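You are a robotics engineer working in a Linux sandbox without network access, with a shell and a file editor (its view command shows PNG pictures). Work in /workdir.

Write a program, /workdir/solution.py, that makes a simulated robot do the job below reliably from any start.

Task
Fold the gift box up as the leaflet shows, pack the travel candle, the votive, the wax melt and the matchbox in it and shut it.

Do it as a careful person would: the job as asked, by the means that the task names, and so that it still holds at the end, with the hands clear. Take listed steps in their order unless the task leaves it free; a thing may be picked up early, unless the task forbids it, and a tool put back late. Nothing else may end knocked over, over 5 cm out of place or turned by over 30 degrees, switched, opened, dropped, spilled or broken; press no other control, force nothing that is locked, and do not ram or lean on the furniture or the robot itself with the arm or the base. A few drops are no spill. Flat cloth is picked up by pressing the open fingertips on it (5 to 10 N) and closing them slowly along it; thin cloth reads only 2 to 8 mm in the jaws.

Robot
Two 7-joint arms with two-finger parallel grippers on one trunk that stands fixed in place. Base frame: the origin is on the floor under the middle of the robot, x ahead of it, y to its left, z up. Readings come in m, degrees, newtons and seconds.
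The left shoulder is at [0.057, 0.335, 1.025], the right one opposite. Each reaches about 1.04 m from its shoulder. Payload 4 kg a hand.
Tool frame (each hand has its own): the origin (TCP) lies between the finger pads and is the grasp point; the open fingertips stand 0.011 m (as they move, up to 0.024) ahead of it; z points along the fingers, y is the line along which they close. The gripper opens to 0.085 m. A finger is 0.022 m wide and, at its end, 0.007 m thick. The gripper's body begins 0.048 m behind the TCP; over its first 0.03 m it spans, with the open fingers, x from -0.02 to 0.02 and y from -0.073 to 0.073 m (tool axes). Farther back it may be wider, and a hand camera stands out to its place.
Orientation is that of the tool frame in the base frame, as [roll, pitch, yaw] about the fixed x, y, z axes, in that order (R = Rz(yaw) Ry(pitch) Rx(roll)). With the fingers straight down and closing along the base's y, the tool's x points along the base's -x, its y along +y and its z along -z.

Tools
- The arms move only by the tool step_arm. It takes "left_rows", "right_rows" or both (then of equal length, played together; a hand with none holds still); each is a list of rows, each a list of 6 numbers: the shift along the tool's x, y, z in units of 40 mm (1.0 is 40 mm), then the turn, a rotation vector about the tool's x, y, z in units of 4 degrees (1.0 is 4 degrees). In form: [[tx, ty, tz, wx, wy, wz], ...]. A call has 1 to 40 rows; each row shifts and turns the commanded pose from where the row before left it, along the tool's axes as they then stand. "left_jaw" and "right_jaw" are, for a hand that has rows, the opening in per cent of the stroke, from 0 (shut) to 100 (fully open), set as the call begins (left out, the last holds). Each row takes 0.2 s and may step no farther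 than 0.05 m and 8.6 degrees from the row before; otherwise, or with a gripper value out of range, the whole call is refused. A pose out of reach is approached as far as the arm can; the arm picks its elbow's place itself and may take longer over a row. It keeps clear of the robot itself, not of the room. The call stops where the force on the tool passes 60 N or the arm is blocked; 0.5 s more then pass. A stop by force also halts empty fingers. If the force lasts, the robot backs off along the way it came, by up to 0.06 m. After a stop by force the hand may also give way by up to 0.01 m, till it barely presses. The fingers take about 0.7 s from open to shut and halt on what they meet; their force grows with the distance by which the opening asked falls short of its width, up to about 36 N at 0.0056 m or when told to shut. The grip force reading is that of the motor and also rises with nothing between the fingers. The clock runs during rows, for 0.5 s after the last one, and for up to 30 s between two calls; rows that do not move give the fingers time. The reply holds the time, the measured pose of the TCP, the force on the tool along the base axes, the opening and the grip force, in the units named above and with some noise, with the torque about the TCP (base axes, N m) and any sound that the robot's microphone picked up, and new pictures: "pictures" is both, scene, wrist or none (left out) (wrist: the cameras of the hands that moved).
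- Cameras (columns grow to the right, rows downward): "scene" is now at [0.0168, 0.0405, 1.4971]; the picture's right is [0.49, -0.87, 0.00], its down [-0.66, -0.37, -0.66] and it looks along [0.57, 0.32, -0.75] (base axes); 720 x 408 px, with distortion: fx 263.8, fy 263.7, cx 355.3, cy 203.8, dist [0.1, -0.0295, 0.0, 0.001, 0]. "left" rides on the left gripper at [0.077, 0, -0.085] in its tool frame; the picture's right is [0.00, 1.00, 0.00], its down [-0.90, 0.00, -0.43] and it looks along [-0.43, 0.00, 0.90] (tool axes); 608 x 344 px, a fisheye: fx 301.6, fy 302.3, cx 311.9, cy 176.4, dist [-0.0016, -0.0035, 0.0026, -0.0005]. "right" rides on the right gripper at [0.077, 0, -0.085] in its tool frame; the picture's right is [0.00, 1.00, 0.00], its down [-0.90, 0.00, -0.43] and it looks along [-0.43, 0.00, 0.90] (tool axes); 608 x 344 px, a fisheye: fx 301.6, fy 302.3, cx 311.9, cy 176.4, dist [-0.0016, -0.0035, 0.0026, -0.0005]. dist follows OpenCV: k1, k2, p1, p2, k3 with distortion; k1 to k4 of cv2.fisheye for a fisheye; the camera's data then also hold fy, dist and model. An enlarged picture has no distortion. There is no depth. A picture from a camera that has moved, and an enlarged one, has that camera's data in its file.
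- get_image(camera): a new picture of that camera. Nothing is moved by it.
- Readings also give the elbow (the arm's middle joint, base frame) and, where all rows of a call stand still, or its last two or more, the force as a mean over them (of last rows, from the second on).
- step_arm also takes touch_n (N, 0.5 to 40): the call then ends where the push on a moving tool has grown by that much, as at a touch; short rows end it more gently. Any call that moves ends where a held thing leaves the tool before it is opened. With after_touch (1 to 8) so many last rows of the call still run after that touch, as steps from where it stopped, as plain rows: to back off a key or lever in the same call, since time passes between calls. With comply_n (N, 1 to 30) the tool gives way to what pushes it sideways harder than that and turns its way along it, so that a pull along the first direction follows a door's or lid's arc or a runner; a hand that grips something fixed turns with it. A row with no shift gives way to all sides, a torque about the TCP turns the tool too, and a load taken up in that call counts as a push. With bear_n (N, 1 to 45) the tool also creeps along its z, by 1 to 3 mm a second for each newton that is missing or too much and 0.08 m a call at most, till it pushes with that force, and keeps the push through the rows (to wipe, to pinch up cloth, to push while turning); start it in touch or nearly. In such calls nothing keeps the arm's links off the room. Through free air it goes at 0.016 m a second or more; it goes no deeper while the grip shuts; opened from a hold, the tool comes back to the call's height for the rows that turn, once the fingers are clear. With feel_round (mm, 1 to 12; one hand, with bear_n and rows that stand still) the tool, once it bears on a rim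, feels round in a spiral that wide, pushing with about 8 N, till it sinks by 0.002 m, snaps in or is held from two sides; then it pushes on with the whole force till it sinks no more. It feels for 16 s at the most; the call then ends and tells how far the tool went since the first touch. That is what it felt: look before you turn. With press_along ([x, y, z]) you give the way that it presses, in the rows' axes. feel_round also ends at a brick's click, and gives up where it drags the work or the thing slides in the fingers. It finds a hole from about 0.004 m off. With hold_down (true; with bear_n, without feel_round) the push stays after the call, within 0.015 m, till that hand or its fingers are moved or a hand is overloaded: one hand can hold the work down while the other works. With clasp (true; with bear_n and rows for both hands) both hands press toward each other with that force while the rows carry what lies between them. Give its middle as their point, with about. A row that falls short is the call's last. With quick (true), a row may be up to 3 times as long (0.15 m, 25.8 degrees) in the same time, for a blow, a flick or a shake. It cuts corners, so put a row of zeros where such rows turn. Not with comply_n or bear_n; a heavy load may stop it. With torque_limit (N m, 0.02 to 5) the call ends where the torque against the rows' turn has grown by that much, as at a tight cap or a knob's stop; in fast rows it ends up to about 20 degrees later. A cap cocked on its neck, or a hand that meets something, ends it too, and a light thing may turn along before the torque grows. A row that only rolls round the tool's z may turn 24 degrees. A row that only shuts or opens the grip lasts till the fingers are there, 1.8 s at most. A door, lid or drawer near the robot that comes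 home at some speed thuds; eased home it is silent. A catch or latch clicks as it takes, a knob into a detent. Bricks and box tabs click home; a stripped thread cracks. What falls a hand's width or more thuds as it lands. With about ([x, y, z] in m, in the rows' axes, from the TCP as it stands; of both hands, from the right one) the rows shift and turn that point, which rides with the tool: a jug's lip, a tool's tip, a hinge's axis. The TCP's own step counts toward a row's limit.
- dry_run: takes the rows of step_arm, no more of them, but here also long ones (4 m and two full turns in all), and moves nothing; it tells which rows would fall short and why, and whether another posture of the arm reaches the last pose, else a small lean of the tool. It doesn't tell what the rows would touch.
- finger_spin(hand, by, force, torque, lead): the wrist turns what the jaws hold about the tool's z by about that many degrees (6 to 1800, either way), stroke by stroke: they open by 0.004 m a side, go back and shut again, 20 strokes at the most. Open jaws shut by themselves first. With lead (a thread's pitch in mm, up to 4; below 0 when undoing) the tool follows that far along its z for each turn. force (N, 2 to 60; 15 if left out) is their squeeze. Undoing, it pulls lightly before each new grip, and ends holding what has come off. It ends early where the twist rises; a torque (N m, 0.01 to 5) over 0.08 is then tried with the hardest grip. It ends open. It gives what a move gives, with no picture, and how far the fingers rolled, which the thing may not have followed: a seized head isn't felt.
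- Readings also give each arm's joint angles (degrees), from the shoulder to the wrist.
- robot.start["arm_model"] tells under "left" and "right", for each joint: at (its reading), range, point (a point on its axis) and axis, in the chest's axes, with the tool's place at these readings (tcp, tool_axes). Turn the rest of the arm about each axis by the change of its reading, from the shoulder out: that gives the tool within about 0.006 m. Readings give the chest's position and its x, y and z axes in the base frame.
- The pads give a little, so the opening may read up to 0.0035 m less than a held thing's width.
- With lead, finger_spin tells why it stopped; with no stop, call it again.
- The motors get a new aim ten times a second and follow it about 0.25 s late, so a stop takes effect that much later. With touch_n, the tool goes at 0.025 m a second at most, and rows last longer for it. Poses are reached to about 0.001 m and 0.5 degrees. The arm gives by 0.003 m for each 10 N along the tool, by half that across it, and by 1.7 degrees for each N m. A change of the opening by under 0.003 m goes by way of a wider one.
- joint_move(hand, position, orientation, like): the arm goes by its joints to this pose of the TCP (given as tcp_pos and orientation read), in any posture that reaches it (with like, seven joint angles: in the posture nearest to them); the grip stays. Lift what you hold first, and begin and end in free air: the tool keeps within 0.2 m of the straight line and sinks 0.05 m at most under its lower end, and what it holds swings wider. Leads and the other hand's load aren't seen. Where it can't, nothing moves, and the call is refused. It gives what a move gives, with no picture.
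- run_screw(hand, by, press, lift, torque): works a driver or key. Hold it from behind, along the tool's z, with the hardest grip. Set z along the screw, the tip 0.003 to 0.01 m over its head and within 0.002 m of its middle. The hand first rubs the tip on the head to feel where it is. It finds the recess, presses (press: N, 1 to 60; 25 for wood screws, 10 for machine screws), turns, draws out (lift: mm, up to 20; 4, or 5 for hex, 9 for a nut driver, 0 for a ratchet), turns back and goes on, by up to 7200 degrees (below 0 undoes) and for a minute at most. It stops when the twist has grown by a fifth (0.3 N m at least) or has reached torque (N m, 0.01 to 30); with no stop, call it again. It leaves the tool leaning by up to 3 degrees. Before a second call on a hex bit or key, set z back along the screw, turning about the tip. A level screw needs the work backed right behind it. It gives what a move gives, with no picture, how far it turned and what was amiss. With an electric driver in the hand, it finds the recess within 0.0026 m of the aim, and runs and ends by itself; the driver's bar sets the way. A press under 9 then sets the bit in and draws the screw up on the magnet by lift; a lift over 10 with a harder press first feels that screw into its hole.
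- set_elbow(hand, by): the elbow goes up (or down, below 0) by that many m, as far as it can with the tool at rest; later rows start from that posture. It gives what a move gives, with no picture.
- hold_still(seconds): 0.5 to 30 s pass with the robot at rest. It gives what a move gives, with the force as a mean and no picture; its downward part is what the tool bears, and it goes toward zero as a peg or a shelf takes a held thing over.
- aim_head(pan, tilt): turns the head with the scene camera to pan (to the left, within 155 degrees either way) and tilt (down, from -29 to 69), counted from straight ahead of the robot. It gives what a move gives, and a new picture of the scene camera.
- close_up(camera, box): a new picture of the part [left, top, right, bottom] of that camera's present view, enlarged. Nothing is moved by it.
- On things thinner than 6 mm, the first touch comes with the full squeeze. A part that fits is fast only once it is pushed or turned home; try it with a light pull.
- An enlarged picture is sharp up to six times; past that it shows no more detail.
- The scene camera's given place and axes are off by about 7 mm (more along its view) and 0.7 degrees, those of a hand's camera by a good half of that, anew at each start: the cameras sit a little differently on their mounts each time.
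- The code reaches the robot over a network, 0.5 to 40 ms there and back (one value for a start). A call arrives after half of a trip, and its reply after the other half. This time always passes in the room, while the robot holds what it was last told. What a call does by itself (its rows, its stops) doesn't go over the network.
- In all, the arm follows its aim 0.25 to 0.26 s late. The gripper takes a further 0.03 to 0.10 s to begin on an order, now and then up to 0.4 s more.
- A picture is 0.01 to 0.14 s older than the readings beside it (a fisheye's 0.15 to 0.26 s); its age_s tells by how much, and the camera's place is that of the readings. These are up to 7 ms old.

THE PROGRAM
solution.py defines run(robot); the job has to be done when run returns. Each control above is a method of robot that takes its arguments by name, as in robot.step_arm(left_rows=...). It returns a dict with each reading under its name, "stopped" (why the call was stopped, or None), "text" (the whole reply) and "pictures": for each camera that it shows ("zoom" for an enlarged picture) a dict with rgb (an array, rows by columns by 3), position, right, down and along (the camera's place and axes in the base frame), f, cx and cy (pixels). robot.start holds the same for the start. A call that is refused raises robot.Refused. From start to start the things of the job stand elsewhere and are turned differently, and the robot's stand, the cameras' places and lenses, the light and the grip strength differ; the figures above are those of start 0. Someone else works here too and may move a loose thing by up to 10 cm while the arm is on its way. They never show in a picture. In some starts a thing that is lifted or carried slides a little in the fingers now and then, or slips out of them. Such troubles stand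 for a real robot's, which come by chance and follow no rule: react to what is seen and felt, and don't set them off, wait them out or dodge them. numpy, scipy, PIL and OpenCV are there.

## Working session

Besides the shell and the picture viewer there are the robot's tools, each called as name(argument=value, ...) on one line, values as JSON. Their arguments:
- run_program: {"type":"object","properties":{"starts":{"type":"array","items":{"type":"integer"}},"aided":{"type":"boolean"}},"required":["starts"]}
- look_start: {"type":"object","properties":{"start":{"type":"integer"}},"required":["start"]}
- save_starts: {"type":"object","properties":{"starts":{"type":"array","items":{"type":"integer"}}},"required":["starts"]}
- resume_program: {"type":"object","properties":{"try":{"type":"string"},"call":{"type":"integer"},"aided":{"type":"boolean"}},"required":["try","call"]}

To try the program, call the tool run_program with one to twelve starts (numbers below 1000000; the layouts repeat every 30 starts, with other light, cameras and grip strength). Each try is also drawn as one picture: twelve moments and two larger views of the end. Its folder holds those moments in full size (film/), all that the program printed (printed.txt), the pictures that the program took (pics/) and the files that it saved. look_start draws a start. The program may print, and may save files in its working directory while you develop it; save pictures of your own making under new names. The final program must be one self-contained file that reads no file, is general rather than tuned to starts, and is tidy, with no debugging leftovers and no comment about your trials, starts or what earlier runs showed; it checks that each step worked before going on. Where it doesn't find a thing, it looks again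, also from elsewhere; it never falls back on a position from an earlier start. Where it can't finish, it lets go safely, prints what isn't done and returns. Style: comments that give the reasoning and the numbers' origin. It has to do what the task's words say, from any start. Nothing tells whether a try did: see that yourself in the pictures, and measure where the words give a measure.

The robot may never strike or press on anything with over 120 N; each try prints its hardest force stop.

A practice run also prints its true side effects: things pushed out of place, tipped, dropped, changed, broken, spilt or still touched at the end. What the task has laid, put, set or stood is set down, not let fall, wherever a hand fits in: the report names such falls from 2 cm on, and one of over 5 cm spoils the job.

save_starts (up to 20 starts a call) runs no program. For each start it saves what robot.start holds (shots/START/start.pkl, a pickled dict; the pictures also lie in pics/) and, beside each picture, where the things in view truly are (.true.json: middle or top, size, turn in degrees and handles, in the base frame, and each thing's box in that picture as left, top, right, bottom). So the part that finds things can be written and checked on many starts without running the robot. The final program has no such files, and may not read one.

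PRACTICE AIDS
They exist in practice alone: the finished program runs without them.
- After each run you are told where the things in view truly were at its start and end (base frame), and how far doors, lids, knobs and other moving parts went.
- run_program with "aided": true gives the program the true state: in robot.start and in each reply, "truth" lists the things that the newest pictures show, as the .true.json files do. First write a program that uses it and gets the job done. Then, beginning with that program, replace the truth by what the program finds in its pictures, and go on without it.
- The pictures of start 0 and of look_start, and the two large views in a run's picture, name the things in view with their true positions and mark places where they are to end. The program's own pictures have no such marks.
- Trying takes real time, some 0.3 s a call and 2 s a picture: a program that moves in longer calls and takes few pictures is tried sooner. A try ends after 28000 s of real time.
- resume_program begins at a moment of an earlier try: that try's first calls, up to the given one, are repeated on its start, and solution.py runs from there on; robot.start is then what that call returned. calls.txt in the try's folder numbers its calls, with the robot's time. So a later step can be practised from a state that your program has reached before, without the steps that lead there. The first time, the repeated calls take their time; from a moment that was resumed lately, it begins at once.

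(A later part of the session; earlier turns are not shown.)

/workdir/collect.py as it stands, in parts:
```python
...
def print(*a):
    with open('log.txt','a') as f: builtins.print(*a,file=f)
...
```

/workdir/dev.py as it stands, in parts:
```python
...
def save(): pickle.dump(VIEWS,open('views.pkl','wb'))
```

```bash
cd /workdir; cat lib.py; echo ------; cat e1.py
```

```text
import numpy as np
from scipy.spatial.transform import Rotation as Rot
np.set_printoptions(suppress=True, precision=1, linewidth=200)
import builtins
def print(*a):
    with open('log.txt','a') as f: builtins.print(*a,file=f)
def rx(a): return Rot.from_euler('x',a,degrees=True).as_matrix()
def ry(a): return Rot.from_euler('y',a,degrees=True).as_matrix()
def rz(a): return Rot.from_euler('z',a,degrees=True).as_matrix()
def V(*a): return np.array(a,float)
def unit(v): v=np.array(v,float); return v/np.linalg.norm(v)
def tipz(w):
    y=37-(85.4-w)/2
    return 11+np.sqrt(57.5**2-y*y)-44
def frame(z,y):
    z=unit(z); y=np.array(y,float); y=unit(y-z*(y@z)); return np.column_stack([np.cross(y,z),y,z])
def framex(z,x):
    z=unit(z); x=np.array(x,float); x=unit(x-z*(x@z)); return np.column_stack([x,np.cross(z,x),z])
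class Bot:
    """all in mm"""
    def __init__(s,robot):
        s.robot=robot; s.r=robot.start; s.cmd={h:s.meas(h) for h in ('left','right')}
        s.w={h:s.r[h+'_gripper_width']*1000 for h in s.cmd}
        s.T={}; s.fresh={}; s.take(s.r); s.n=0
        s.scene=(s.r.get('pictures') or {}).get('scene')
        if s.scene is None or 'gift box' not in s.T: s.scene=s.look()['pictures']['scene']
    def take(s,r):
        tr=r.get('truth')
        if tr:
            if isinstance(tr,dict): tr=tr.get('things',tr)
            s.fresh={t['name']:t for t in tr}
            s.T.update(s.fresh)
    def setbox(s):
        b=s.T['gift box']; s.o=V(b['centre'][0]*1000,b['centre'][1]*1000,740); s.B=rz(b['yaw'])
    def meas(s,h):
        return np.array(s.r[h+'_tcp_pos'],float)*1000, Rot.from_euler('xyz',s.r[h+'_orientation'],degrees=True).as_matrix()
    def sync(s,h): s.cmd[h]=s.meas(h)
    def P(s,p,R,w=0,off=(0,0,0)):
        """tool pose from the fingertip point p and axes R in box frame"""
        Rw=s.B@R
        return s.o+s.B@V(*p)-Rw@(V(0,0,tipz(w))+V(*off)),Rw
    def tip(s,h):
        p,R=s.meas(h); return s.B.T@(p+R[:,2]*tipz(s.r[h+'_gripper_width']*1000)-s.o)
    def force(s,h): return s.B.T@V(*s.r.get(h+'_mean force',s.r[h+'_wrist_force']))
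    def move(s,left=None,right=None,lw=None,rw=None,step=30,rstep=7,wait=0,**kw):
        ways={h:(w if isinstance(w,list) else [w]) for h,w in (('left',left),('right',right)) if w is not None}
        m=max(len(w) for w in ways.values())
        rows={h:[] for h in ways}; cur={h:s.cmd[h] for h in ways}; track={h:[] for h in ways}
        for i in range(m):
            tg={h:w[min(i,len(w)-1)] for h,w in ways.items()}
            n=1
            for h in ways:
                n=max(n,int(np.ceil(np.linalg.norm(tg[h][0]-cur[h][0])/step-1e-6)),int(np.ceil(np.degrees(Rot.from_matrix(cur[h][1].T@tg[h][1]).magnitude())/rstep-1e-6)))
            for h in ways:
                p,R=cur[h]; rv=Rot.from_matrix(R.T@tg[h][1]).as_rotvec(); d=(tg[h][0]-p)/n
                for k in range(n):
                    rows[h].append([float(x) for x in list(R.T@d/40)+list(np.degrees(rv)/n/4)])
                    R=R@Rot.from_rotvec(rv/n).as_matrix(); p=p+d; track[h].append((p,R))
                cur[h]=tg[h]
        for h in ways: rows[h]+=[[0.]*6]*wait; track[h]+=[cur[h]]*wait
        N=len(rows[h]); pics=kw.pop('pictures','none')
        for a in range(0,N,40):
            args=dict(kw); args['pictures']=pics if a+40>=N else 'none'
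            for h in ways: args[h+'_rows']=rows[h][a:a+40]
            for h,w in (('left',lw),('right',rw)):
                if w is not None: args[h+'_jaw']=float(np.clip(w/0.85,0,100)); s.w[h]=w
            s.r=s.robot.step_arm(**args); s.n+=1; s.take(s.r)
            short='out of reach' in s.r['text']
            if s.r['stopped'] or short:
                print('  STOP',(s.r['stopped'] or '')[:70],[l for l in s.r['text'].split('\n') if 'reach' in l])
                for h in ways:
                    pm,Rm=s.meas(h); pts=[s.cmd[h]]+track[h][a:a+40]; best=None
                    for (p0,R0),(p1,R1) in zip(pts,pts[1:]):
                        d=p1-p0; t=np.clip((pm-p0)@d/max(d@d,1e-9),0,1); q=p0+t*d
                        Rq=R0@Rot.from_rotvec(t*Rot.from_matrix(R0.T@R1).as_rotvec()).as_matrix()
                        e=np.linalg.norm(q-pm)+50*Rot.from_matrix(Rq.T@Rm).magnitude()
                        if best is None or e<best[0]: best=(e,q,Rq)
                    s.cmd[h]=(best[1],best[2]) if best[0]<4 else (pm,Rm)
                break
            if 'bear_n' in kw:
                for h in ways:
                    p,R=track[h][min(a+40,N)-1]; d=R@unit(kw.get('press_along',[0,0,1]))
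                    s.cmd[h]=(p+d*((s.meas(h)[0]-p)@d),R)
                continue
            for h in ways: s.cmd[h]=track[h][min(a+40,N)-1]
        for l in s.r['text'].split('\n'):
            if 'sound' in l or 'heard' in l or 'click' in l: print('  SOUND',l)
        return s.r
    def settle(s,*hs):
        tg={h:s.cmd[h] for h in hs}
        for h in hs: s.sync(h)
        s.move(**tg)
    def look(s,cam='scene'):
        r=s.robot.get_image(camera=cam); s.n+=1; s.take(r); return r
    def zoom(s,c=(0,0,20),half=150,cam='scene'):
        P=s.scene; d=(s.o+s.B@V(*c))/1000-P['position']
        z=d@P['along']; u=P['cx']+P['f']*(d@P['right'])/z; v=P['cy']+P['f']*(d@P['down'])/z; k=P['f']*half/1000/z
        r=s.robot.close_up(camera='scene',box=[int(u-k),int(v-k*.6),int(u+k),int(v+k*.6)]); s.n+=1; s.take(r); return r
    def ang(s,tag=''):
        b=s.fresh.get('gift box')
        t=' '.join(f"{''.join(w[0] for w in n[9:].split()).upper()}={v['now']:.0f}" for n,v in sorted(s.fresh.items()) if 'now' in v)
        if b: t+=f" | box {s.B.T@(V(*b['centre'])*1000-s.o)} yaw {b['yaw']} tilt {b['tilt']}"
        print(f'[{s.n}]',tag,t)
    def st(s,tag=''):
        print(f'[{s.n}]',tag,'L',s.tip('left'),s.force('left'),'R',s.tip('right'),s.force('right'))
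    def along(s,h,d): return [float(x) for x in s.cmd[h][1].T@s.B@unit(d)]
    def shift(s,h,d): return (s.cmd[h][0]+s.B@V(*d),s.cmd[h][1])
    def hold(s,h,n=15,d=(0,0,-1),reach=15):
        s.move(**{h:s.shift(h,V(*d)*reach)},touch_n=3,step=2)
        s.move(**{h:s.cmd[h]},wait=6,bear_n=n,hold_down=True,press_along=s.along(h,d))
def tool(tilt,lean,cam):
    """tool leaning by tilt from the vertical toward azimuth lean (body side), camera side toward azimuth cam"""
    t,l,c=np.radians([tilt,lean,cam])
    ax=V(-np.sin(l),np.cos(l),0)
    return Rot.from_rotvec(ax*t).as_matrix()@framex([0,0,-1],[np.cos(c),np.sin(c),0])

UP=V(0,0,1)
def az(d): return np.degrees(np.arctan2(d[1],d[0]))
def other(h): return 'left' if h=='right' else 'right'
def go(b,h,way,w=None,**kw):
    if w is not None: kw[h[0]+'w']=w
    return b.move(**{h:way},**kw)
def lift(b,h,dz=70):
    go(b,h,b.shift(h,(0,0,dz)),step=15)
def catch(b,h,H,o,L,R,F=10,top=65,ht=7):
    """H hinge point, o outward; leaves the flap at about top degrees"""
    go(b,h,[b.P(H+o*(L+ht+5)+UP*50,R),b.P(H+o*(L+ht+5)+UP*6,R)],w=0,wait=1)
    go(b,h,b.shift(h,(0,0,-12)),touch_n=3,step=2)
    go(b,h,b.shift(h,-o*5),bear_n=2,press_along=b.along(h,-UP),step=1,wait=1)
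    go(b,h,b.cmd[h],bear_n=F,press_along=b.along(h,-o),wait=6); b.st('push')
    p0=b.cmd[h]
    way=[(p0[0]+b.B@(-o*(L*(1-np.cos(t))+1)+UP*L*np.sin(t)),p0[1]) for t in np.radians(np.arange(5,top+1,5))]
    go(b,h,way); b.st('up')
def side(b,h,sx):
    o=V(sx,0,0); H=V(sx*71.5,0,0); R=tool(0,0,-90)
    def T(x,z): return b.P((sx*x,0,z),R)
    catch(b,h,H,o,35,R,top=55)
    go(b,h,[T(85.5,24),T(62,20),T(53,13),T(50,-3)],step=5,wait=3); b.st('over')
    go(b,h,[T(50,12),T(62,28),T(80,40),T(100,44)],step=10); resync(b,h)

def resync(b,h):
    e=b.B.T@(b.meas(h)[0]-b.cmd[h][0]); print('   resync',h,e)
    b.cmd[h]=(b.meas(h)[0],b.cmd[h][1])
def ear(b,h,sx,sy):
    R=tool(0,0,-90)
    def P(x,y,z): return b.P((sx*x,sy*y,z),R)
    go(b,h,[P(115,56,46),P(115,58,8)],step=25)
    way=[P(74-r*np.sin(a),60.7+r*np.cos(a),z) for a,r,z in zip(np.radians([-68,-48,-30,-14,0,11,22,35,50,68,86,104,122,138]),[39,36,35.5,35.5,35.5,36,36.5,37,37,37,37,37,37,37,37],[7,7,7,7,7,7,7,7,8,9,10,10,10,10,10])]
    go(b,h,way,step=14); b.st('swept')
    go(b,h,[P(38,38,14),P(30,45,48)],step=20)
def nudge(b,h,sx):
    R=tool(0,0,-90)
    def T(x,z): return b.P((sx*x,0,z),R)
    go(b,h,[T(105,48),T(100,15)],step=30)
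    go(b,h,[T(86,15),T(92,15),T(100,15)],step=4)
def see(b,tag,c=(0,-60,20),half=130):
    b.st(tag); b.zoom(c,half); b.ang()



def front(b,h):
    R=tool(0,0,-90); o=V(0,-1,0)
    def T(y,z,w=0): return b.P((0,y,z),R,w)
    def C(y,z): return T(y-11,z)
    catch(b,h,V(0,-102,0),o,37,R,top=70,ht=11)
    go(b,h,[C(-133,32),C(-148,20),C(-148,5)],step=12); resync(b,h); see(b,'back'); b.setbox()
    go(b,h,[C(-132,5),C(-125,15),C(-114,31),C(-100,44),C(-88,51)],step=10,wait=1); b.st('45')
    go(b,h,[C(-73,56),C(-58,57),C(-45,54)],step=8,wait=1)
    go(b,h,[C(-40,48),C(-38,42),C(-38,37)],step=6,wait=1)
    R=tool(0,0,0 if h=='right' else 180); g=other(h)
    def T(y,z,w=0): return b.P((22,y,z),R,w)
    go(b,h,[b.P((0,-47,37),R)],rstep=8.5,wait=1); see(b,'spun')
    R0=R
    def T(y,z,w=0,x=0): return b.P((x,y,z),R,w)
    w=30
    go(b,h,[T(-53,37,w),T(-53,26,w),T(-53,15,w)],w=w,step=4,wait=1); see(b,'15')
    go(b,h,[T(-60.7,12,8)],w=8,step=3,wait=3); print(b.r[h+'_gripper_width'],b.r[h+'_gripper_force']); see(b,'pinch')
    lift(b,g,60); resync(b,g)
    RP=tool(35,180,-90)
    go(b,g,[b.P((-60,0,70),RP),b.P((-52,-59,56),RP)]); see(b,'presser')
    go(b,g,b.shift(g,(0,0,-20)),touch_n=3,step=2); b.st('touch')
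    for F in (15,25,40):
        go(b,g,b.cmd[g],wait=6,bear_n=F,press_along=b.along(g,-UP)); print(b.r['text'][-300:]); see(b,'press')
    lift(b,g,40)
    go(b,h,b.cmd[h],w=30,wait=2)
    lift(b,h); go(b,h,b.shift(h,(120,0,0))); see(b,'free')
def press(b,g,p,R,n=28):
    go(b,g,b.P(V(*p)+UP*10,R))
    go(b,g,b.shift(g,(0,0,-15)),touch_n=3,step=2)
    go(b,g,b.cmd[g],wait=6,bear_n=n,comply_n=1,hold_down=True,press_along=b.along(g,-UP))
def crease(b,h,H,o,L,R,ht=11,end=172,r=19):
    catch(b,h,H,o,L,R,top=60,ht=ht)
    def C(a,r,dz=0):
        a=np.radians(a); n=o*np.sin(a)-UP*np.cos(a)
        return b.P(H+UP*(1.5+dz)+(o*np.cos(a)+UP*np.sin(a))*r+n*1.5+o*ht,R)
    way=[C(a,r) for a in np.arange(80,end,15)]+[C(end,r,-7)]
    go(b,h,way,step=6,wait=2); b.st('over')
    go(b,h,[C(150,r+4),C(120,r+12),C(100,r+22)],step=12); resync(b,h)
import numpy as np
from scipy.spatial.transform import Rotation as Rot
SH=np.array([60.,335.,1025.]); UPPER,FORE,HANDL=421.,314.5,309.5
LIM=np.array([175,126,175,145,175,117,175.])
MIR=np.diag([1.,-1,1])
def Rz(a): c,s=np.cos(a),np.sin(a); return np.array([[c,-s,0],[s,c,0],[0,0,1]])
def Ry(a): c,s=np.cos(a),np.sin(a); return np.array([[c,0,s],[0,1,0],[-s,0,c]])
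def fk(h,q):
    q=np.radians(q); A=Rz(-q[0])@Ry(q[1]); E=SH+A[:,2]*UPPER
    A=A@Rz(q[2])@Ry(q[3]); W=E+A[:,2]*FORE; A=A@Rz(q[4])@Ry(q[5])@Rz(q[6]+np.pi); p=W+A[:,2]*HANDL
    if h=='right': return MIR@p,MIR@A@MIR,MIR@E,MIR@W
    return p,A,E,W
def swivel(h,q):
    p,R,E,W=fk('left',q); n=W-SH; n/=np.linalg.norm(n); u=np.array([0,0,1.])-n*n[2]; u/=np.linalg.norm(u); v=np.cross(u,n)
    return np.degrees(np.arctan2((E-SH)@v,(E-SH)@u))

def wrap(a): return (a+180)%360-180
def ik(h,p,R,psi):
    """joint angles, elbow, wrist for swivel psi (outward positive); None out of reach"""
    if h=='right': p,R=MIR@p,MIR@R@MIR
    W=p-R[:,2]*HANDL; d=np.linalg.norm(W-SH)
    if d>UPPER+FORE-1: return None
    n=(W-SH)/d; u=np.array([0,0,1.])-n*n[2]; u/=np.linalg.norm(u); v=np.cross(u,n)
    a=(UPPER**2-FORE**2+d*d)/(2*d); s=np.radians(psi)
    E=SH+n*a+np.sqrt(max(UPPER**2-a*a,0))*(u*np.cos(s)+v*np.sin(s))
    e=(E-SH)/UPPER; f=(W-E)/FORE
    q1=-np.arctan2(e[1],e[0]); q2=np.arccos(e[2]); A=Rz(-q1)@Ry(q2); g=A.T@f
    q3=np.arctan2(g[1],g[0]); q4=np.arccos(np.clip(g[2],-1,1)); A=A@Rz(q3)@Ry(q4); g=A.T@R[:,2]
    q5=np.arctan2(g[1],g[0]); q6=np.arccos(np.clip(g[2],-1,1)); A=(A@Rz(q5)@Ry(q6)).T@R
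    q=wrap(np.degrees([q1,q2,q3,q4,q5,q6,np.arctan2(A[1,0],A[0,0])-np.pi]))
    return (q,MIR@E,MIR@W) if h=='right' else (q,E,W)
def params(h,p,R,q7=0):
    z=R[:,2]; lean=-z[:2]; tilt=np.degrees(np.arccos(np.clip(-z[2],-1,1))); l=az(lean)
    x=(tool(tilt,l,0).T@R)[:,0]; cam=-az(x)
    W=p-z*HANDL; head=az(W-(SH if h=='left' else MIR@SH))
    return tilt*V(np.cos(np.radians(l)),np.sin(np.radians(l))),head+(k:=q7*(1 if h=='right' else -1))+wrap(cam-head-k)
def via(b,h,tg,n=6):
    (p0,R0),(p1,R1)=b.cmd[h],tg; l0,c0=params(h,p0,R0,b.r[h+'_joint angles'][6]); l1,c1=params(h,p1,R1); way=[]
    for t in np.arange(1,n+1)/n:
        l=l0+(l1-l0)*t; way.append((p0+(p1-p0)*t,tool(np.linalg.norm(l),az(l),c0+(c1-c0)*t)))
    print('  via',h,(ik(h,p1,R1,0) or [None])[0])
    return way
def travel(b,lw=None,rw=None,**tg):
    b.move(**{h:via(b,h,t) for h,t in tg.items()},lw=lw,rw=rw,step=45,rstep=8.5)
def crease(b,h,H,o,L,R,ht=11,end=172,r=18,F=18):
    catch(b,h,H,o,L,R,F=F,top=50,ht=ht)
    def X(u,z): return b.P(H+o*(u+ht)+UP*z,R)
    go(b,h,[X(L+4,18),X(L+F*.7+4,6)],step=10); resync(b,h); b.zoom(H,100); b.ang('caught')
    def C(a,r,dz=0):
        a=np.radians(a); return X(r*np.cos(a)+1.5*np.sin(a),1.5+dz+r*np.sin(a)-1.5*np.cos(a))
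    go(b,h,[X(L+2,3),X(L-4,5),X(L*.55,11),X(L*.2,15)],step=6); b.st('second')
    way=[C(a,r) for a in np.arange(100,end,15)]+[C(end,r,-7)]
    go(b,h,way,step=6,wait=2); b.st('over')
    go(b,h,[C(150,r+4),C(120,r+12),C(100,r+22)],step=12); resync(b,h)
def lidpt(B,L,d,off=1.5):
    B,f=np.radians([B,B+L])
    return 64.2+34.9*np.cos(B)+d*np.cos(f)+off*np.sin(f),1.5+34.9*np.sin(B)+d*np.sin(f)-off*np.cos(f)
------
def over(b,h,H,o,L,R,ht=11,end=172,r=18):
    def X(u,z): return b.P(H+o*(u+ht)+UP*z,R)
    def C(a,r,dz=0):
        a=np.radians(a); return X(r*np.cos(a)+1.5*np.sin(a),1.5+dz+r*np.sin(a)-1.5*np.cos(a))
    go(b,h,[X(L+8,50),X(L+8,6)],w=0,step=20)
    go(b,h,[X(L+2,3),X(L-4,5),X(L*.55,11),X(L*.2,15)],step=6); b.st('second')
    way=[C(a,r) for a in np.arange(100,end,15)]+[C(end,r,-7)]
    go(b,h,way,step=6,wait=2); b.st('over')
    go(b,h,[C(150,r+4),C(120,r+12),C(100,r+22)],step=12); resync(b,h)
def run(robot):
    b=Bot(robot); b.setbox()
    go(b,'right',b.cmd['right'],w=30,wait=2); lift(b,'right',80); see(b,'free',(0,100,40),200); b.setbox()
    R=tool(0,0,-90); RH=tool(28,-135,135)
    travel(b,right=b.P((30,265,80),R),left=b.P((-20,150,90),RH),rw=0)
    b.move(left=b.P((-20,150,40),RH))
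    press(b,'left',(-20,150,2),RH); see(b,'held',(0,100,40),200); b.setbox()
    over(b,'right',V(0,217.3,0),V(0,1,0),26,R); see(b,'flap',(0,100,40),200)
    lift(b,'left',50); resync(b,'left')
    for h,sx in (('right',1),('left',-1)):
        g=other(h); RH=tool(28,90+90*sx,-90); R=tool(0,0,90-90*sx)
        travel(b,**{g:b.P((-25*sx,160,70),RH),h:b.P((125*sx,160,80),R)})
        b.move(**{g:b.P((-25*sx,160,30),RH)})
        press(b,g,(-25*sx,160,2),RH); b.zoom((0,100,20),200); b.setbox()
        crease(b,h,V(67*sx,160,0),V(sx,0,0),25.4,R)
        go(b,h,b.P((125*sx,160,80),R)); lift(b,g,60); resync(b,g); see(b,'wing',(0,100,40),200); b.setbox()
```

```bash
cd /workdir; ls runs | tr '\n' ' '; ls runs/001_*/pics runs/002_*/pics | head -40; cat e3.py; cat mont.py; cat M
```

```text
003_start3 004_start3 005_start1 006_start1 007_start1 008_start1 009_start1 010_start1 011_start1 011_start28 012_start28 013_start1 013_start28 014_start1 015_start1 016_start1 017_start1 018_start1 019_start1 020_start1 021_start1 022_start1 023_start1 024_start1 025_start1 026_start1 027_start1 028_start1 029_start1 030_start1 031_start1 032_start1 033_start1 034_start1 035_start1 036_start1 037_start1 038_start1 039_start0 039_start12 039_start20 039_start34 039_start57 039_start9 040_start1 041_start1 042_start1 def run(robot):
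    arms=Arms(robot); r=robot.get_image(camera='scene'); note(r); P=r['pictures']['scene']
    card=Card(true_values(TRUTH)); F=card.frame()
    def see(tag):
        f=note(zoom_at(robot,P,placed(F,(0,40,50)),200)); f.update(note(robot.get_image(camera='right'))); v=true_values(f)
        log(tag,*[f"{local(F,arms.tip(h))} {arms.force(h)@turn_about(UP,F[3])}" for h in HANDS],short({k:v[k] for k in ('x','y','yaw','base','back','lid','flap','left wing','right wing','left side','right side') if k in v}),[l for l in arms.reading['text'].split('\n') if 'sound' in l or 'heard' in l or 'click' in l])
    def S(pts): return stances_placed(F,[stance((15,y,z),90,t,90) for y,z,t in pts])
    arms.lift('left',70)
    def C(B,L,r,t=0):
        f=B+L
        if f<90: y,z=lid_point(B,L,119.5)-(0,119.5-r)
        else: y,z=lid_point(B,L,r)+1.5*toward(f-90)[:2]
        return (y+11,z,t)
    path=[C(*a) for a in ((0,30,102),(3,42,98),(20,42,98),(40,41,100),(60,40,102),(75,40,104),(88,40,104),(90,50,95,5),(88,60,85,10),(86,70,75,14),(85,78,68,15),(85,84,64,15),(87,87,62,15),(90,88,60,15))]
    pl=Planner(arms,740,np.zeros((1,3)))
    m,busy=pl.sweep('right',S(path))
    hold=stances_placed(F,stance((-25,-64,38),-90,18,-90)); sp,sph,q=postures('left',hold); log(m,sp,q,sphere_gap(sph,busy))
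    pl.including(card.points()).travel({'left':moved(hold,UP*15),'right':S([(230,80,0)])[0]},{'left':0,'right':0})
    arms.touch('left',-UP*20); arms.bear('left',-UP,20,wait=6,hold_down=True); see('held')
    arms.go('right',S([(228,22,0)]),wait=1)
    for i,q in enumerate(path):
        arms.go('right',S([q]),step=8,wait=1)
        if i>0: see(str(np.round(q)))
    arms.lift('left',30); see('off')
    arms.touch('right',-UP*10,8); see('pressed')
    arms.lift('right',40); see('free')
import sys,glob,os
from PIL import Image, ImageDraw
# usage: mont.py run pattern cols width [first last]
run=max(glob.glob('/workdir/runs/*'),key=os.path.getmtime) if sys.argv[1]=='l' else sorted(glob.glob('/workdir/runs/*_start'+sys.argv[1]))[-1]
pats=sys.argv[2].split(','); cols=int(sys.argv[3]); w=int(sys.argv[4])
fs=sorted(f for p in pats for f in glob.glob(run+'/pics/*'+p+'.png') if not os.path.basename(f).startswith('000'))
if len(sys.argv)>5:
    fs=[f for f in fs if int(sys.argv[5])<=int(os.path.basename(f).split('_')[0])<=int(sys.argv[6])]
h=int(w*0.57); W=Image.new('RGB',(w*cols,h*((len(fs)+cols-1)//cols)))
for i,f in enumerate(fs):
    m=Image.open(f).convert('RGB'); m.thumbnail((w,h),Image.LANCZOS) if m.width>w else None
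    if m.width<w*0.9 and m.height<h*0.9: k=min(w/m.width,h/m.height); m=m.resize((int(m.width*k),int(m.height*k)),Image.LANCZOS)
    ImageDraw.Draw(m).text((4,4),os.path.basename(f)[:-4],fill='yellow'); W.paste(m,(w*(i%cols),h*(i//cols)))
W.save('/workdir/pics/m.png'); print(run,len(fs))
#!/bin/bash
/workdir/L $1 | sed 's/ IW=9.//;s/ LBE=8.//;s/ RBE=8.//;s/ FW=[89].//;s/ [LR]S=8.//g;s/ WT=8.//;s/ [LR]FE=[89].//g' | grep -v vials: cannot access 'runs/001_*/pics': No such file or directory
ls: cannot access 'runs/002_*/pics': No such file or directory
```

View /workdir/start0/pics/000_scene.png

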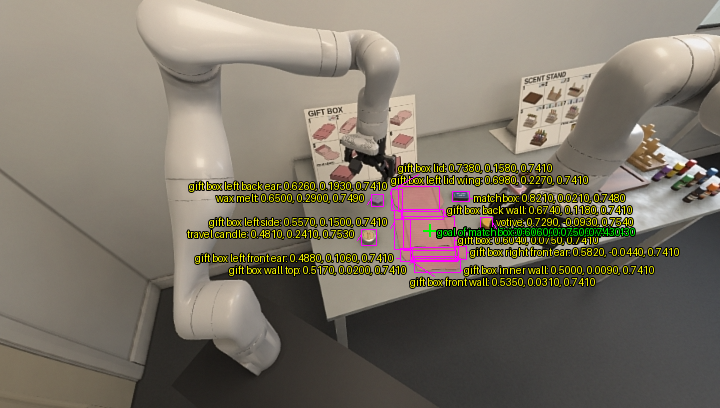

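```bash
cd /workdir; ls runs/003_start3/pics runs/004_start3/pics; python3 - <<'E'
import json
d=json.load(open('/workdir/start0/pics/000_scene.true.json')) if __import__('os').path.exists('/workdir/start0/pics/000_scene.true.json') else None
print(json.dumps(d)[:2500] if d else None)
E
tail -n 30 runs/042_start1/printed.txt
```

```text
runs/003_start3/pics:
000_left.json
000_left.png
000_right.json
000_right.png
000_scene.json
000_scene.png
001_zoom.json
001_zoom.png
002_zoom.json
002_zoom.png
003_zoom.json
003_zoom.png
004_zoom.json
004_zoom.png

runs/004_start3/pics:
000_left.json
000_left.png
000_right.json
000_right.png
000_scene.json
000_scene.png
002_scene.json
002_scene.png
003_zoom.json
003_zoom.png
004_zoom.json
004_zoom.png
005_zoom.json
005_zoom.png
006_zoom.json
006_zoom.png
007_zoom.json
007_zoom.png
008_left.json
008_left.png
008_scene.json
008_scene.png
009_left.json
009_left.png
009_scene.json
009_scene.png
010_left.json
010_left.png
010_scene.json
010_scene.png
None
```

```bash
cd /workdir; python3 - <<'E'
from PIL import Image
import glob
fs=sorted(glob.glob('runs/004_start3/pics/00[3-7]_zoom.png'))
W=Image.new('RGB',(1800,680))
for i,f in enumerate(fs):
    m=Image.open(f); m.thumbnail((600,340)); W.paste(m,(600*(i%3),340*(i//3)))
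W.save('pics/m.png')
E
ls runs/042_start1; cat runs/042_start1/calls.txt | tail -5; ls shots | head -3; python3 -c "
import json,glob
f=sorted(glob.glob('/workdir/shots/*/pics/*scene.true.json'))[0]
d=json.load(open(f))
d=d.get('things',d) if isinstance(d,dict) else d
for t in d:
    if 'gift box' in t['name'] and ('lid' in t['name'] or t['name']=='gift box' or 'inner' in t['name']) or 'goal' in t['name'] or t['name']=='votive': print(t)
"
```

```text
calls.txt
film
film.png
log.txt
pics
printed.txt
solution.py
203 297.8 s close_up
204 297.8 s get_image
205 298.7 s step_arm
206 298.7 s close_up
207 298.7 s get_image
0
1
10
{'name': 'gift box', 'centre': [0.604, 0.075, 0.741], 'size': [0.143, 0.128, 0.003], 'yaw': -58.0, 'tilt': 0, 'foot_top_z': [0.74, 0.743], 'box': [403, 216, 454, 250]}
{'name': 'votive', 'centre': [0.729, -0.093, 0.754], 'size': [0.041, 0.041, 0.028], 'yaw': 173.0, 'tilt': 0, 'foot_top_z': [0.74, 0.768], 'box': [480, 217, 492, 230]}
{'name': 'gift box left lid wing', 'centre': [0.698, 0.227, 0.741], 'handles': [[0.701, 0.236, 0.741]], 'moves': 'turns', 'axis': [0.85, 0.53, 0.0], 'pivot': [0.703, 0.215, 0.741], 'now': 0.0, 'shut_open': [90.0, 0.0], 'box': [391, 189, 402, 210]}
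{'name': 'gift box inner wall', 'centre': [0.5, 0.009, 0.741], 'handles': [[0.492, 0.005, 0.741]], 'moves': 'turns', 'axis': [-0.53, 0.85, 0.0], 'pivot': [0.514, 0.018, 0.741], 'now': 0.0, 'shut_open': [90.0, 0.0], 'box': [414, 258, 460, 272]}
{'name': 'gift box lid', 'centre': [0.738, 0.158, 0.741], 'moves': 'turns', 'axis': [0.53, -0.85, 0.0], 'pivot': [0.688, 0.127, 0.741], 'now': -0.0, 'shut_open': [90.0, 0.0], 'box': [398, 186, 439, 211]}
```

View /workdir/pics/m.png

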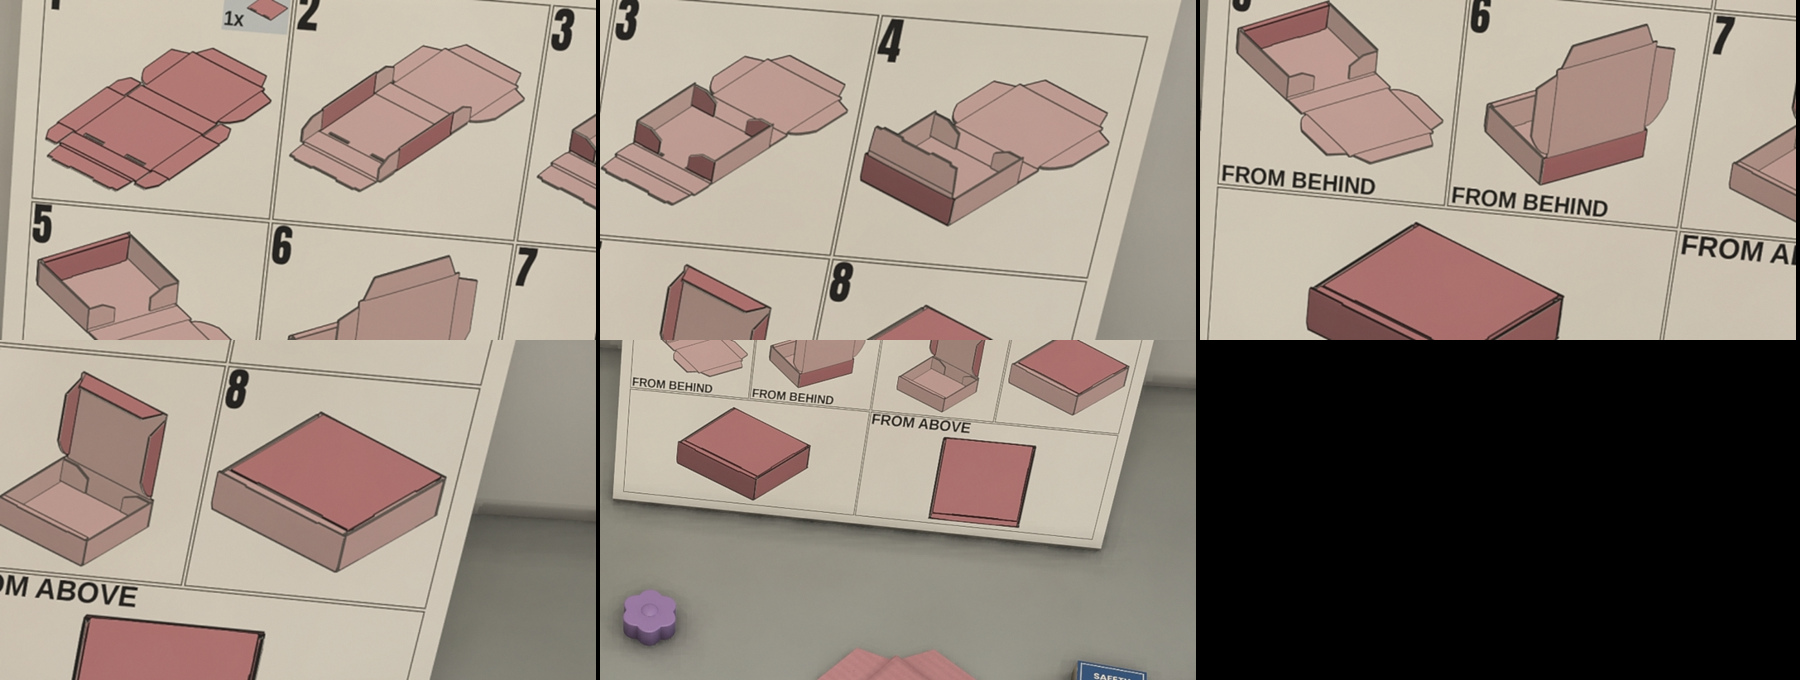

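```bash
cd /workdir; cat e2.py; for r in 036 037 038; do echo == $r; grep -n "def run" -A32 runs/${r}_start1/solution.py | cut -c1-230 | head -40; done; cat runs/037_start1/log.txt | cut -c1-200 | head -60
```

```text
def run(robot):
    b=Bot(robot); b.o=V(0,0,740); b.B=np.eye(3)
    def rep(tag):
        for h in ('left','right'):
            q=b.r[h+'_joint angles']; print(tag,round(b.r['time'],1),h,V(*q),'psi',round(swivel(h,q)), 'model',ik(h,*b.meas(h),swivel(h,q))[0])
    def both(x,y,z,t,l,c,**k):
        b.move(left=b.P((x,y,z),tool(t,l,c)),right=b.P((x,-y,z),tool(t,-l,-c)),step=45,rstep=8.5,**k); rep((x,y,z,t,l,c))
    rep('start')
    both(450,150,200,0,0,-90); both(450,150,200,0,0,0); both(450,150,200,0,0,0,wait=10); both(600,150,200,0,0,0); both(350,150,120,0,0,0)
    both(450,150,120,0,0,60); both(450,150,120,0,0,0); both(450,150,120,30,90,0); both(450,150,120,30,0,0); both(450,150,120,30,180,0); both(450,150,200,0,0,0)
    b.r=robot.set_elbow(hand='left',by=-0.08); rep('elbow'); print(b.r['text'][:300])
    both(450,150,200,0,0,0,wait=10); both(500,150,200,0,0,0); both(400,150,200,0,0,0)
    p,R=b.P((450,-150,200),tool(0,0,-100)); q=ik('right',p,R,30)[0]; print('like',q)
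    b.r=robot.joint_move(hand='right',position=list(p/1000),orientation=list(Rot.from_matrix(R).as_euler('xyz',degrees=True)),like=list(q)); rep('jm'); print(b.r['text'][:300])
    b.sync('right'); b.move(right=b.shift('right',(50,0,0))); rep('after')
    r=robot.dry_run(right_rows=[[0,0,0,0,0,40]]); print(r)
    r=robot.dry_run(right_rows=[[0,0,0,0,0,-40]]); print(r)
    r=robot.dry_run(right_rows=[[-8,0,0,0,0,0]]); print(r)
== 036
256:def run(robot):
257-    b=Bot(robot); b.setbox()
258-    lift(b,'left',30); lift(b,'right',30)
259-    g,h='left','right'; R=tool(0,0,180); RH=tool(28,-160,110)
260-    travel(b,right=b.P((170,0,110),R),rw=0)
261-    b.r=robot.set_elbow(hand=h,by=0.3)
262-    travel(b,**{g:b.P((15,5,80),RH),h:b.P((0,255,70),R)})
263-    press(b,g,(15,5,2),RH)
264-    catch(b,h,V(0,99.1,0),V(0,1,0),144.4,R,F=4,top=30)
265-    def X(y,z,w=0): return b.P((0,y+7,z),R)
266-    go(b,h,[X(240,70),X(254,45)],step=15); resync(b,h); see(b,'caught',(0,150,40),200)
267-    w=50
268-    def G(y,z,w=w): return b.P((0,y-w/2,z),R,w)
269-    go(b,h,[G(255,90)],w=w)
270-    go(b,h,[G(248,60),G(248,18)],step=20); see(b,'behind',(0,150,40),200)
271-    def A(B,L,dz=18):
272-        y,z=lidpt(B,L,144.4); return G(y,z-dz)
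273-    go(b,h,[A(3,14),A(6,22),A(10,32),A(10,44),A(10,55)],step=12); see(b,'65',(0,150,60),220)
274-    y,z=lidpt(10,55,118)
275-    def F(y,z): return b.P((0,y,z+8),R,3)
276-    go(b,h,F(y,z),w=0,step=6,wait=3); see(b,'grip',(0,150,60),220); print(b.r[h+'_gripper_width'])
277-    for B,L in ((25,40),(45,30),(70,25),(92,15)):
278-        go(b,h,F(*lidpt(B,L,118,0)),step=12,wait=1); see(b,str((B,L)),(0,100,80),240)
279-    for B,L in ((70,10),(45,10),(20,10),(0,0)):
280-        go(b,h,F(*lidpt(B,L,118,0)),step=12,wait=1); see(b,str((B,L)),(0,100,80),240)
281-    go(b,g,b.shift(g,(0,20,50)),step=8,wait=2); see(b,'let',(0,60,40),240)
282-    go(b,g,b.shift(g,(-30,20,70)),step=15,wait=2); see(b,'let',(0,60,40),240)
== 037
256:def run(robot):
257-    b=Bot(robot); b.setbox()
258-    lift(b,'left',30); lift(b,'right',30)
259-    g,h='left','right'; R=tool(0,0,180); RH=tool(28,-160,110)
260-    travel(b,right=b.P((170,0,110),R),rw=0)
261-    b.r=robot.set_elbow(hand=h,by=0.3)
262-    travel(b,**{g:b.P((15,5,80),RH),h:b.P((0,255,70),R)})
263-    press(b,g,(15,5,2),RH)
264-    catch(b,h,V(0,99.1,0),V(0,1,0),144.4,R,F=4,top=55)
265-    def X(y,z,w=0): return b.P((0,y+7,z),R)
266-    go(b,h,[X(205,105),X(232,80),X(250,60)],step=15); resync(b,h); see(b,'caught',(0,150,40),200)
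267-    w=50
268-    def G(y,z,w=w): return b.P((0,y-w/2,z),R,w)
269-    go(b,h,[G(255,90)],w=w)
270-    go(b,h,[G(245,60),G(245,26)],step=20); see(b,'behind',(0,150,40),200)
271-    def A(B,L,dz=18):
272-        y,z=lidpt(B,L,144.4); return G(y,z-dz)
273-    go(b,h,[A(4,20),A(10,32),A(10,44),A(10,55)],step=12); see(b,'65',(0,150,60),220)
274-    y,z=lidpt(10,55,118)
275-    def F(y,z): return b.P((0,y,z+8),R,3)
276-    go(b,h,F(y,z),w=0,step=6,wait=3); see(b,'grip',(0,150,60),220); print(b.r[h+'_gripper_width'])
277-    for B,L in ((25,40),(45,30),(70,25),(92,15)):
278-        go(b,h,F(*lidpt(B,L,118,0)),step=12,wait=1); see(b,str((B,L)),(0,100,80),240)
279-    for B,L in ((70,10),(45,10),(20,10),(0,0)):
280-        go(b,h,F(*lidpt(B,L,118,0)),step=12,wait=1); see(b,str((B,L)),(0,100,80),240)
281-    go(b,g,b.shift(g,(0,20,50)),step=8,wait=2); see(b,'let',(0,60,40),240)
282-    go(b,g,b.shift(g,(-30,20,70)),step=15,wait=2); see(b,'let',(0,60,40),240)
== 038
265:def run(robot):
266-    b=Bot(robot); b.setbox()
267-    go(b,'right',b.cmd['right'],w=30,wait=2); lift(b,'right',80); see(b,'free',(0,100,40),200); b.setbox()
268-    R=tool(0,0,-90); RH=tool(28,-135,135)
269-    travel(b,right=b.P((30,265,80),R),left=b.P((-20,150,90),RH),rw=0)
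270-    b.move(left=b.P((-20,150,40),RH))
271-    press(b,'left',(-20,150,2),RH); see(b,'held',(0,100,40),200); b.setbox()
272-    over(b,'right',V(0,217.3,0),V(0,1,0),26,R); see(b,'flap',(0,100,40),200)
273-    lift(b,'left',50); resync(b,'left')
274-    for h,sx in (('right',1),('left',-1)):
275-        g=other(h); RH=tool(28,90+90*sx,-90); R=tool(0,0,90-90*sx)
276-        travel(b,**{g:b.P((-25*sx,160,70),RH),h:b.P((125*sx,160,80),R)})
277-        b.move(**{g:b.P((-25*sx,160,30),RH)})
278-        press(b,g,(-25*sx,160,2),RH); b.zoom((0,100,20),200); b.setbox()
279-        crease(b,h,V(67*sx,160,0),V(sx,0,0),25.4,R)
280-        go(b,h,b.P((125*sx,160,80),R)); lift(b,g,60); resync(b,g); see(b,'wing',(0,100,40),200); b.setbox()
  via right [ 21.9  26.    0.  108.3   0.   45.7  62.1]
  via left [ 30.2  34.6   0.  110.2 -54.3  24.5   3.9]
  via right [24.4 72.3  0.  19.4  0.  88.3 59.6]
  STOP stopped in row 7 (left hand): the force on the tool changed by as much []
  STOP stopped in row 4 (right hand): the force on the tool changed by as muc []
[12] push L [14.2  7.6  3. ] [-1.3 -1.4 28.2] R [ -1.1 250.1  -0.4] [-0.7  3.8  2.5]
[13] up L [14.4  7.4  3. ] [-1.1 -0.5 27.3] R [ -0.6 188.  119.1] [-1.2  3.1  3.6]
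   resync right [-1.7 -1.2 -1.6]
[14] caught L [14.5  7.5  3. ] [-1.6 -1.4 27.9] R [ -1.7 255.8  58.4] [-0.6 -0.3  0.1]
[15]  BW=0 FW=89 IW=92 LBE=85 LS=89 L=20 LF=1 RBE=81 RS=89 WT=87 | box [0. 0. 1.] yaw -96.0 tilt 0
[17] behind L [14.5  7.5  3. ] [-0.7 -1.8 27.8] R [  1.3 220.2  26.6] [0.  0.5 0.7]
[18]  BW=0 FW=89 IW=92 LBE=85 LS=89 L=14 LF=1 RBE=81 RS=89 WT=87 | box [0. 0. 1.] yaw -96.0 tilt 0
[19] 65 L [14.5  7.5  2.9] [-0.7 -1.4 28.7] R [  0.2 136.8 120.4] [0.3 1.3 0.3]
[20]  BW=6 FW=89 IW=92 LBE=85 LS=89 L=59 LF=2 RBE=81 RS=89 WT=87 | box [0. 0. 1.] yaw -96.0 tilt 0
[21] grip L [14.5  7.5  3. ] [-0.9 -1.2 27.9] R [ -0.2 149.  121.6] [-0.1 -2.3  0.2]
[22]  BW=17 FW=89 IW=92 LBE=85 LS=89 L=48 LF=25 RBE=81 RS=89 WT=87 | box [0. 0. 1.] yaw -96.0 tilt 0
0.0028
[23] (25, 40) L [14.5  7.6  3. ] [-1.5 -1.2 28. ] R [ -0.1 143.9 129.2] [ 0.6 -3.9 -5.9]
[24]  BW=29 FW=89 IW=92 LBE=85 LS=89 L=37 LF=23 RBE=81 RS=89 WT=87 | box [0. 0. 1.] yaw -96.0 tilt 0
[25] (45, 30) L [14.6  7.6  3. ] [-1.  -1.  28.3] R [ -0.  118.4 145.5] [ 0.1 -2.9 -9.8]
[26]  BW=49 FW=89 IW=92 LBE=85 LS=89 L=26 LF=14 RBE=85 RS=89 WT=87 | box [1.  0.1 1. ] yaw -96.0 tilt 0
[27] (70, 25) L [15.6  6.8  4.7] [ 0.3 -7.  27.7] R [  2.2  72.8 159.6] [  1.4   8.7 -13.2]
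[28]  BW=68 FW=89 IW=92 LBE=87 LS=89 L=22 LF=0 RBE=87 RS=89 WT=87 | box [2.  0.2 3. ] yaw -97.0 tilt 2
[29] (92, 15) L [11.2  6.1  5.4] [ -7.9 -12.7  24.1] R [  5.1  38.6 157.5] [  4.9  11.8 -13. ]
[30]  BW=79 FW=89 IW=92 LBE=88 LS=89 L=25 LF=-14 RBE=88 RS=89 WT=87 | box [-2.3  2.8  4. ] yaw -109.0 tilt 2
  STOP stopped in row 5 (left hand): the force on the tool passed its limit a []
[31] (70, 10) L [11.7  9.9  7.6] [-0.1 -4.4  5.8] R [  4.1  68.4 161.5] [-0.9  3.5 -2.9]
[32]  BW=65 FW=89 IW=92 LBE=87 LS=89 L=30 LF=-6 RBE=87 RS=89 WT=87 | box [0.4 6.1 5. ] yaw -99.0 tilt 3
[33] (45, 10) L [10.5 10.5  4.5] [-0.5 -0.6  3.3] R [ -0.2 152.2 128.1] [-1.1 -0.8  0.6]
[34]  BW=27 FW=89 IW=92 LBE=85 LS=89 L=37 LF=24 RBE=81 RS=89 WT=87 | box [0.5 5.1 2. ] yaw -96.0 tilt 0
[35] (20, 10) L [10.8 10.3  4.5] [ 0.1 -0.7  4.3] R [ -1.2 196.6  79.7] [-0.8  2.8  3. ]
[36]  BW=0 FW=89 IW=92 LBE=85 LS=89 L=39 LF=50 RBE=81 RS=89 WT=87 | box [0.5 5.1 2. ] yaw -95.0 tilt 0
[37] (0, 0) L [10.7 10.1  4.4] [ 0.5 -1.6  4.5] R [ -0.8 212.4   6.9] [-0.8  1.7  1.4]
[38]  BW=0 FW=89 IW=92 LBE=85 LS=89 L=0 LF=89 RBE=81 RS=89 WT=87 | box [ 2.5 -4.8  2. ] yaw -95.0 tilt 0
[39] let L [ 8.6 29.2 53.3] [-0.2 -0.6  0.3] R [ -1.2 211.6   6.4] [-0.1 -0.4  1.1]
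[40]  BW=7 FW=89 IW=92 LBE=85 LS=89 L=5 LF=89 RBE=81 RS=89 WT=87 | box [ 3.4 -3.7 18. ] yaw -95.0 tilt 12
[41] let L [-23.5  47.6 123.2] [-0.3 -0.1  0.2] R [ -1.1 211.7   6.4] [0.1 0.  1.1]
[42]  BW=7 FW=89 IW=92 LBE=85 LLW=-3 LS=89 L=5 LF=89 RLW=0 WT=87 | box [ 3.4 -3.7 18. ] yaw -95.0 tilt 12
```

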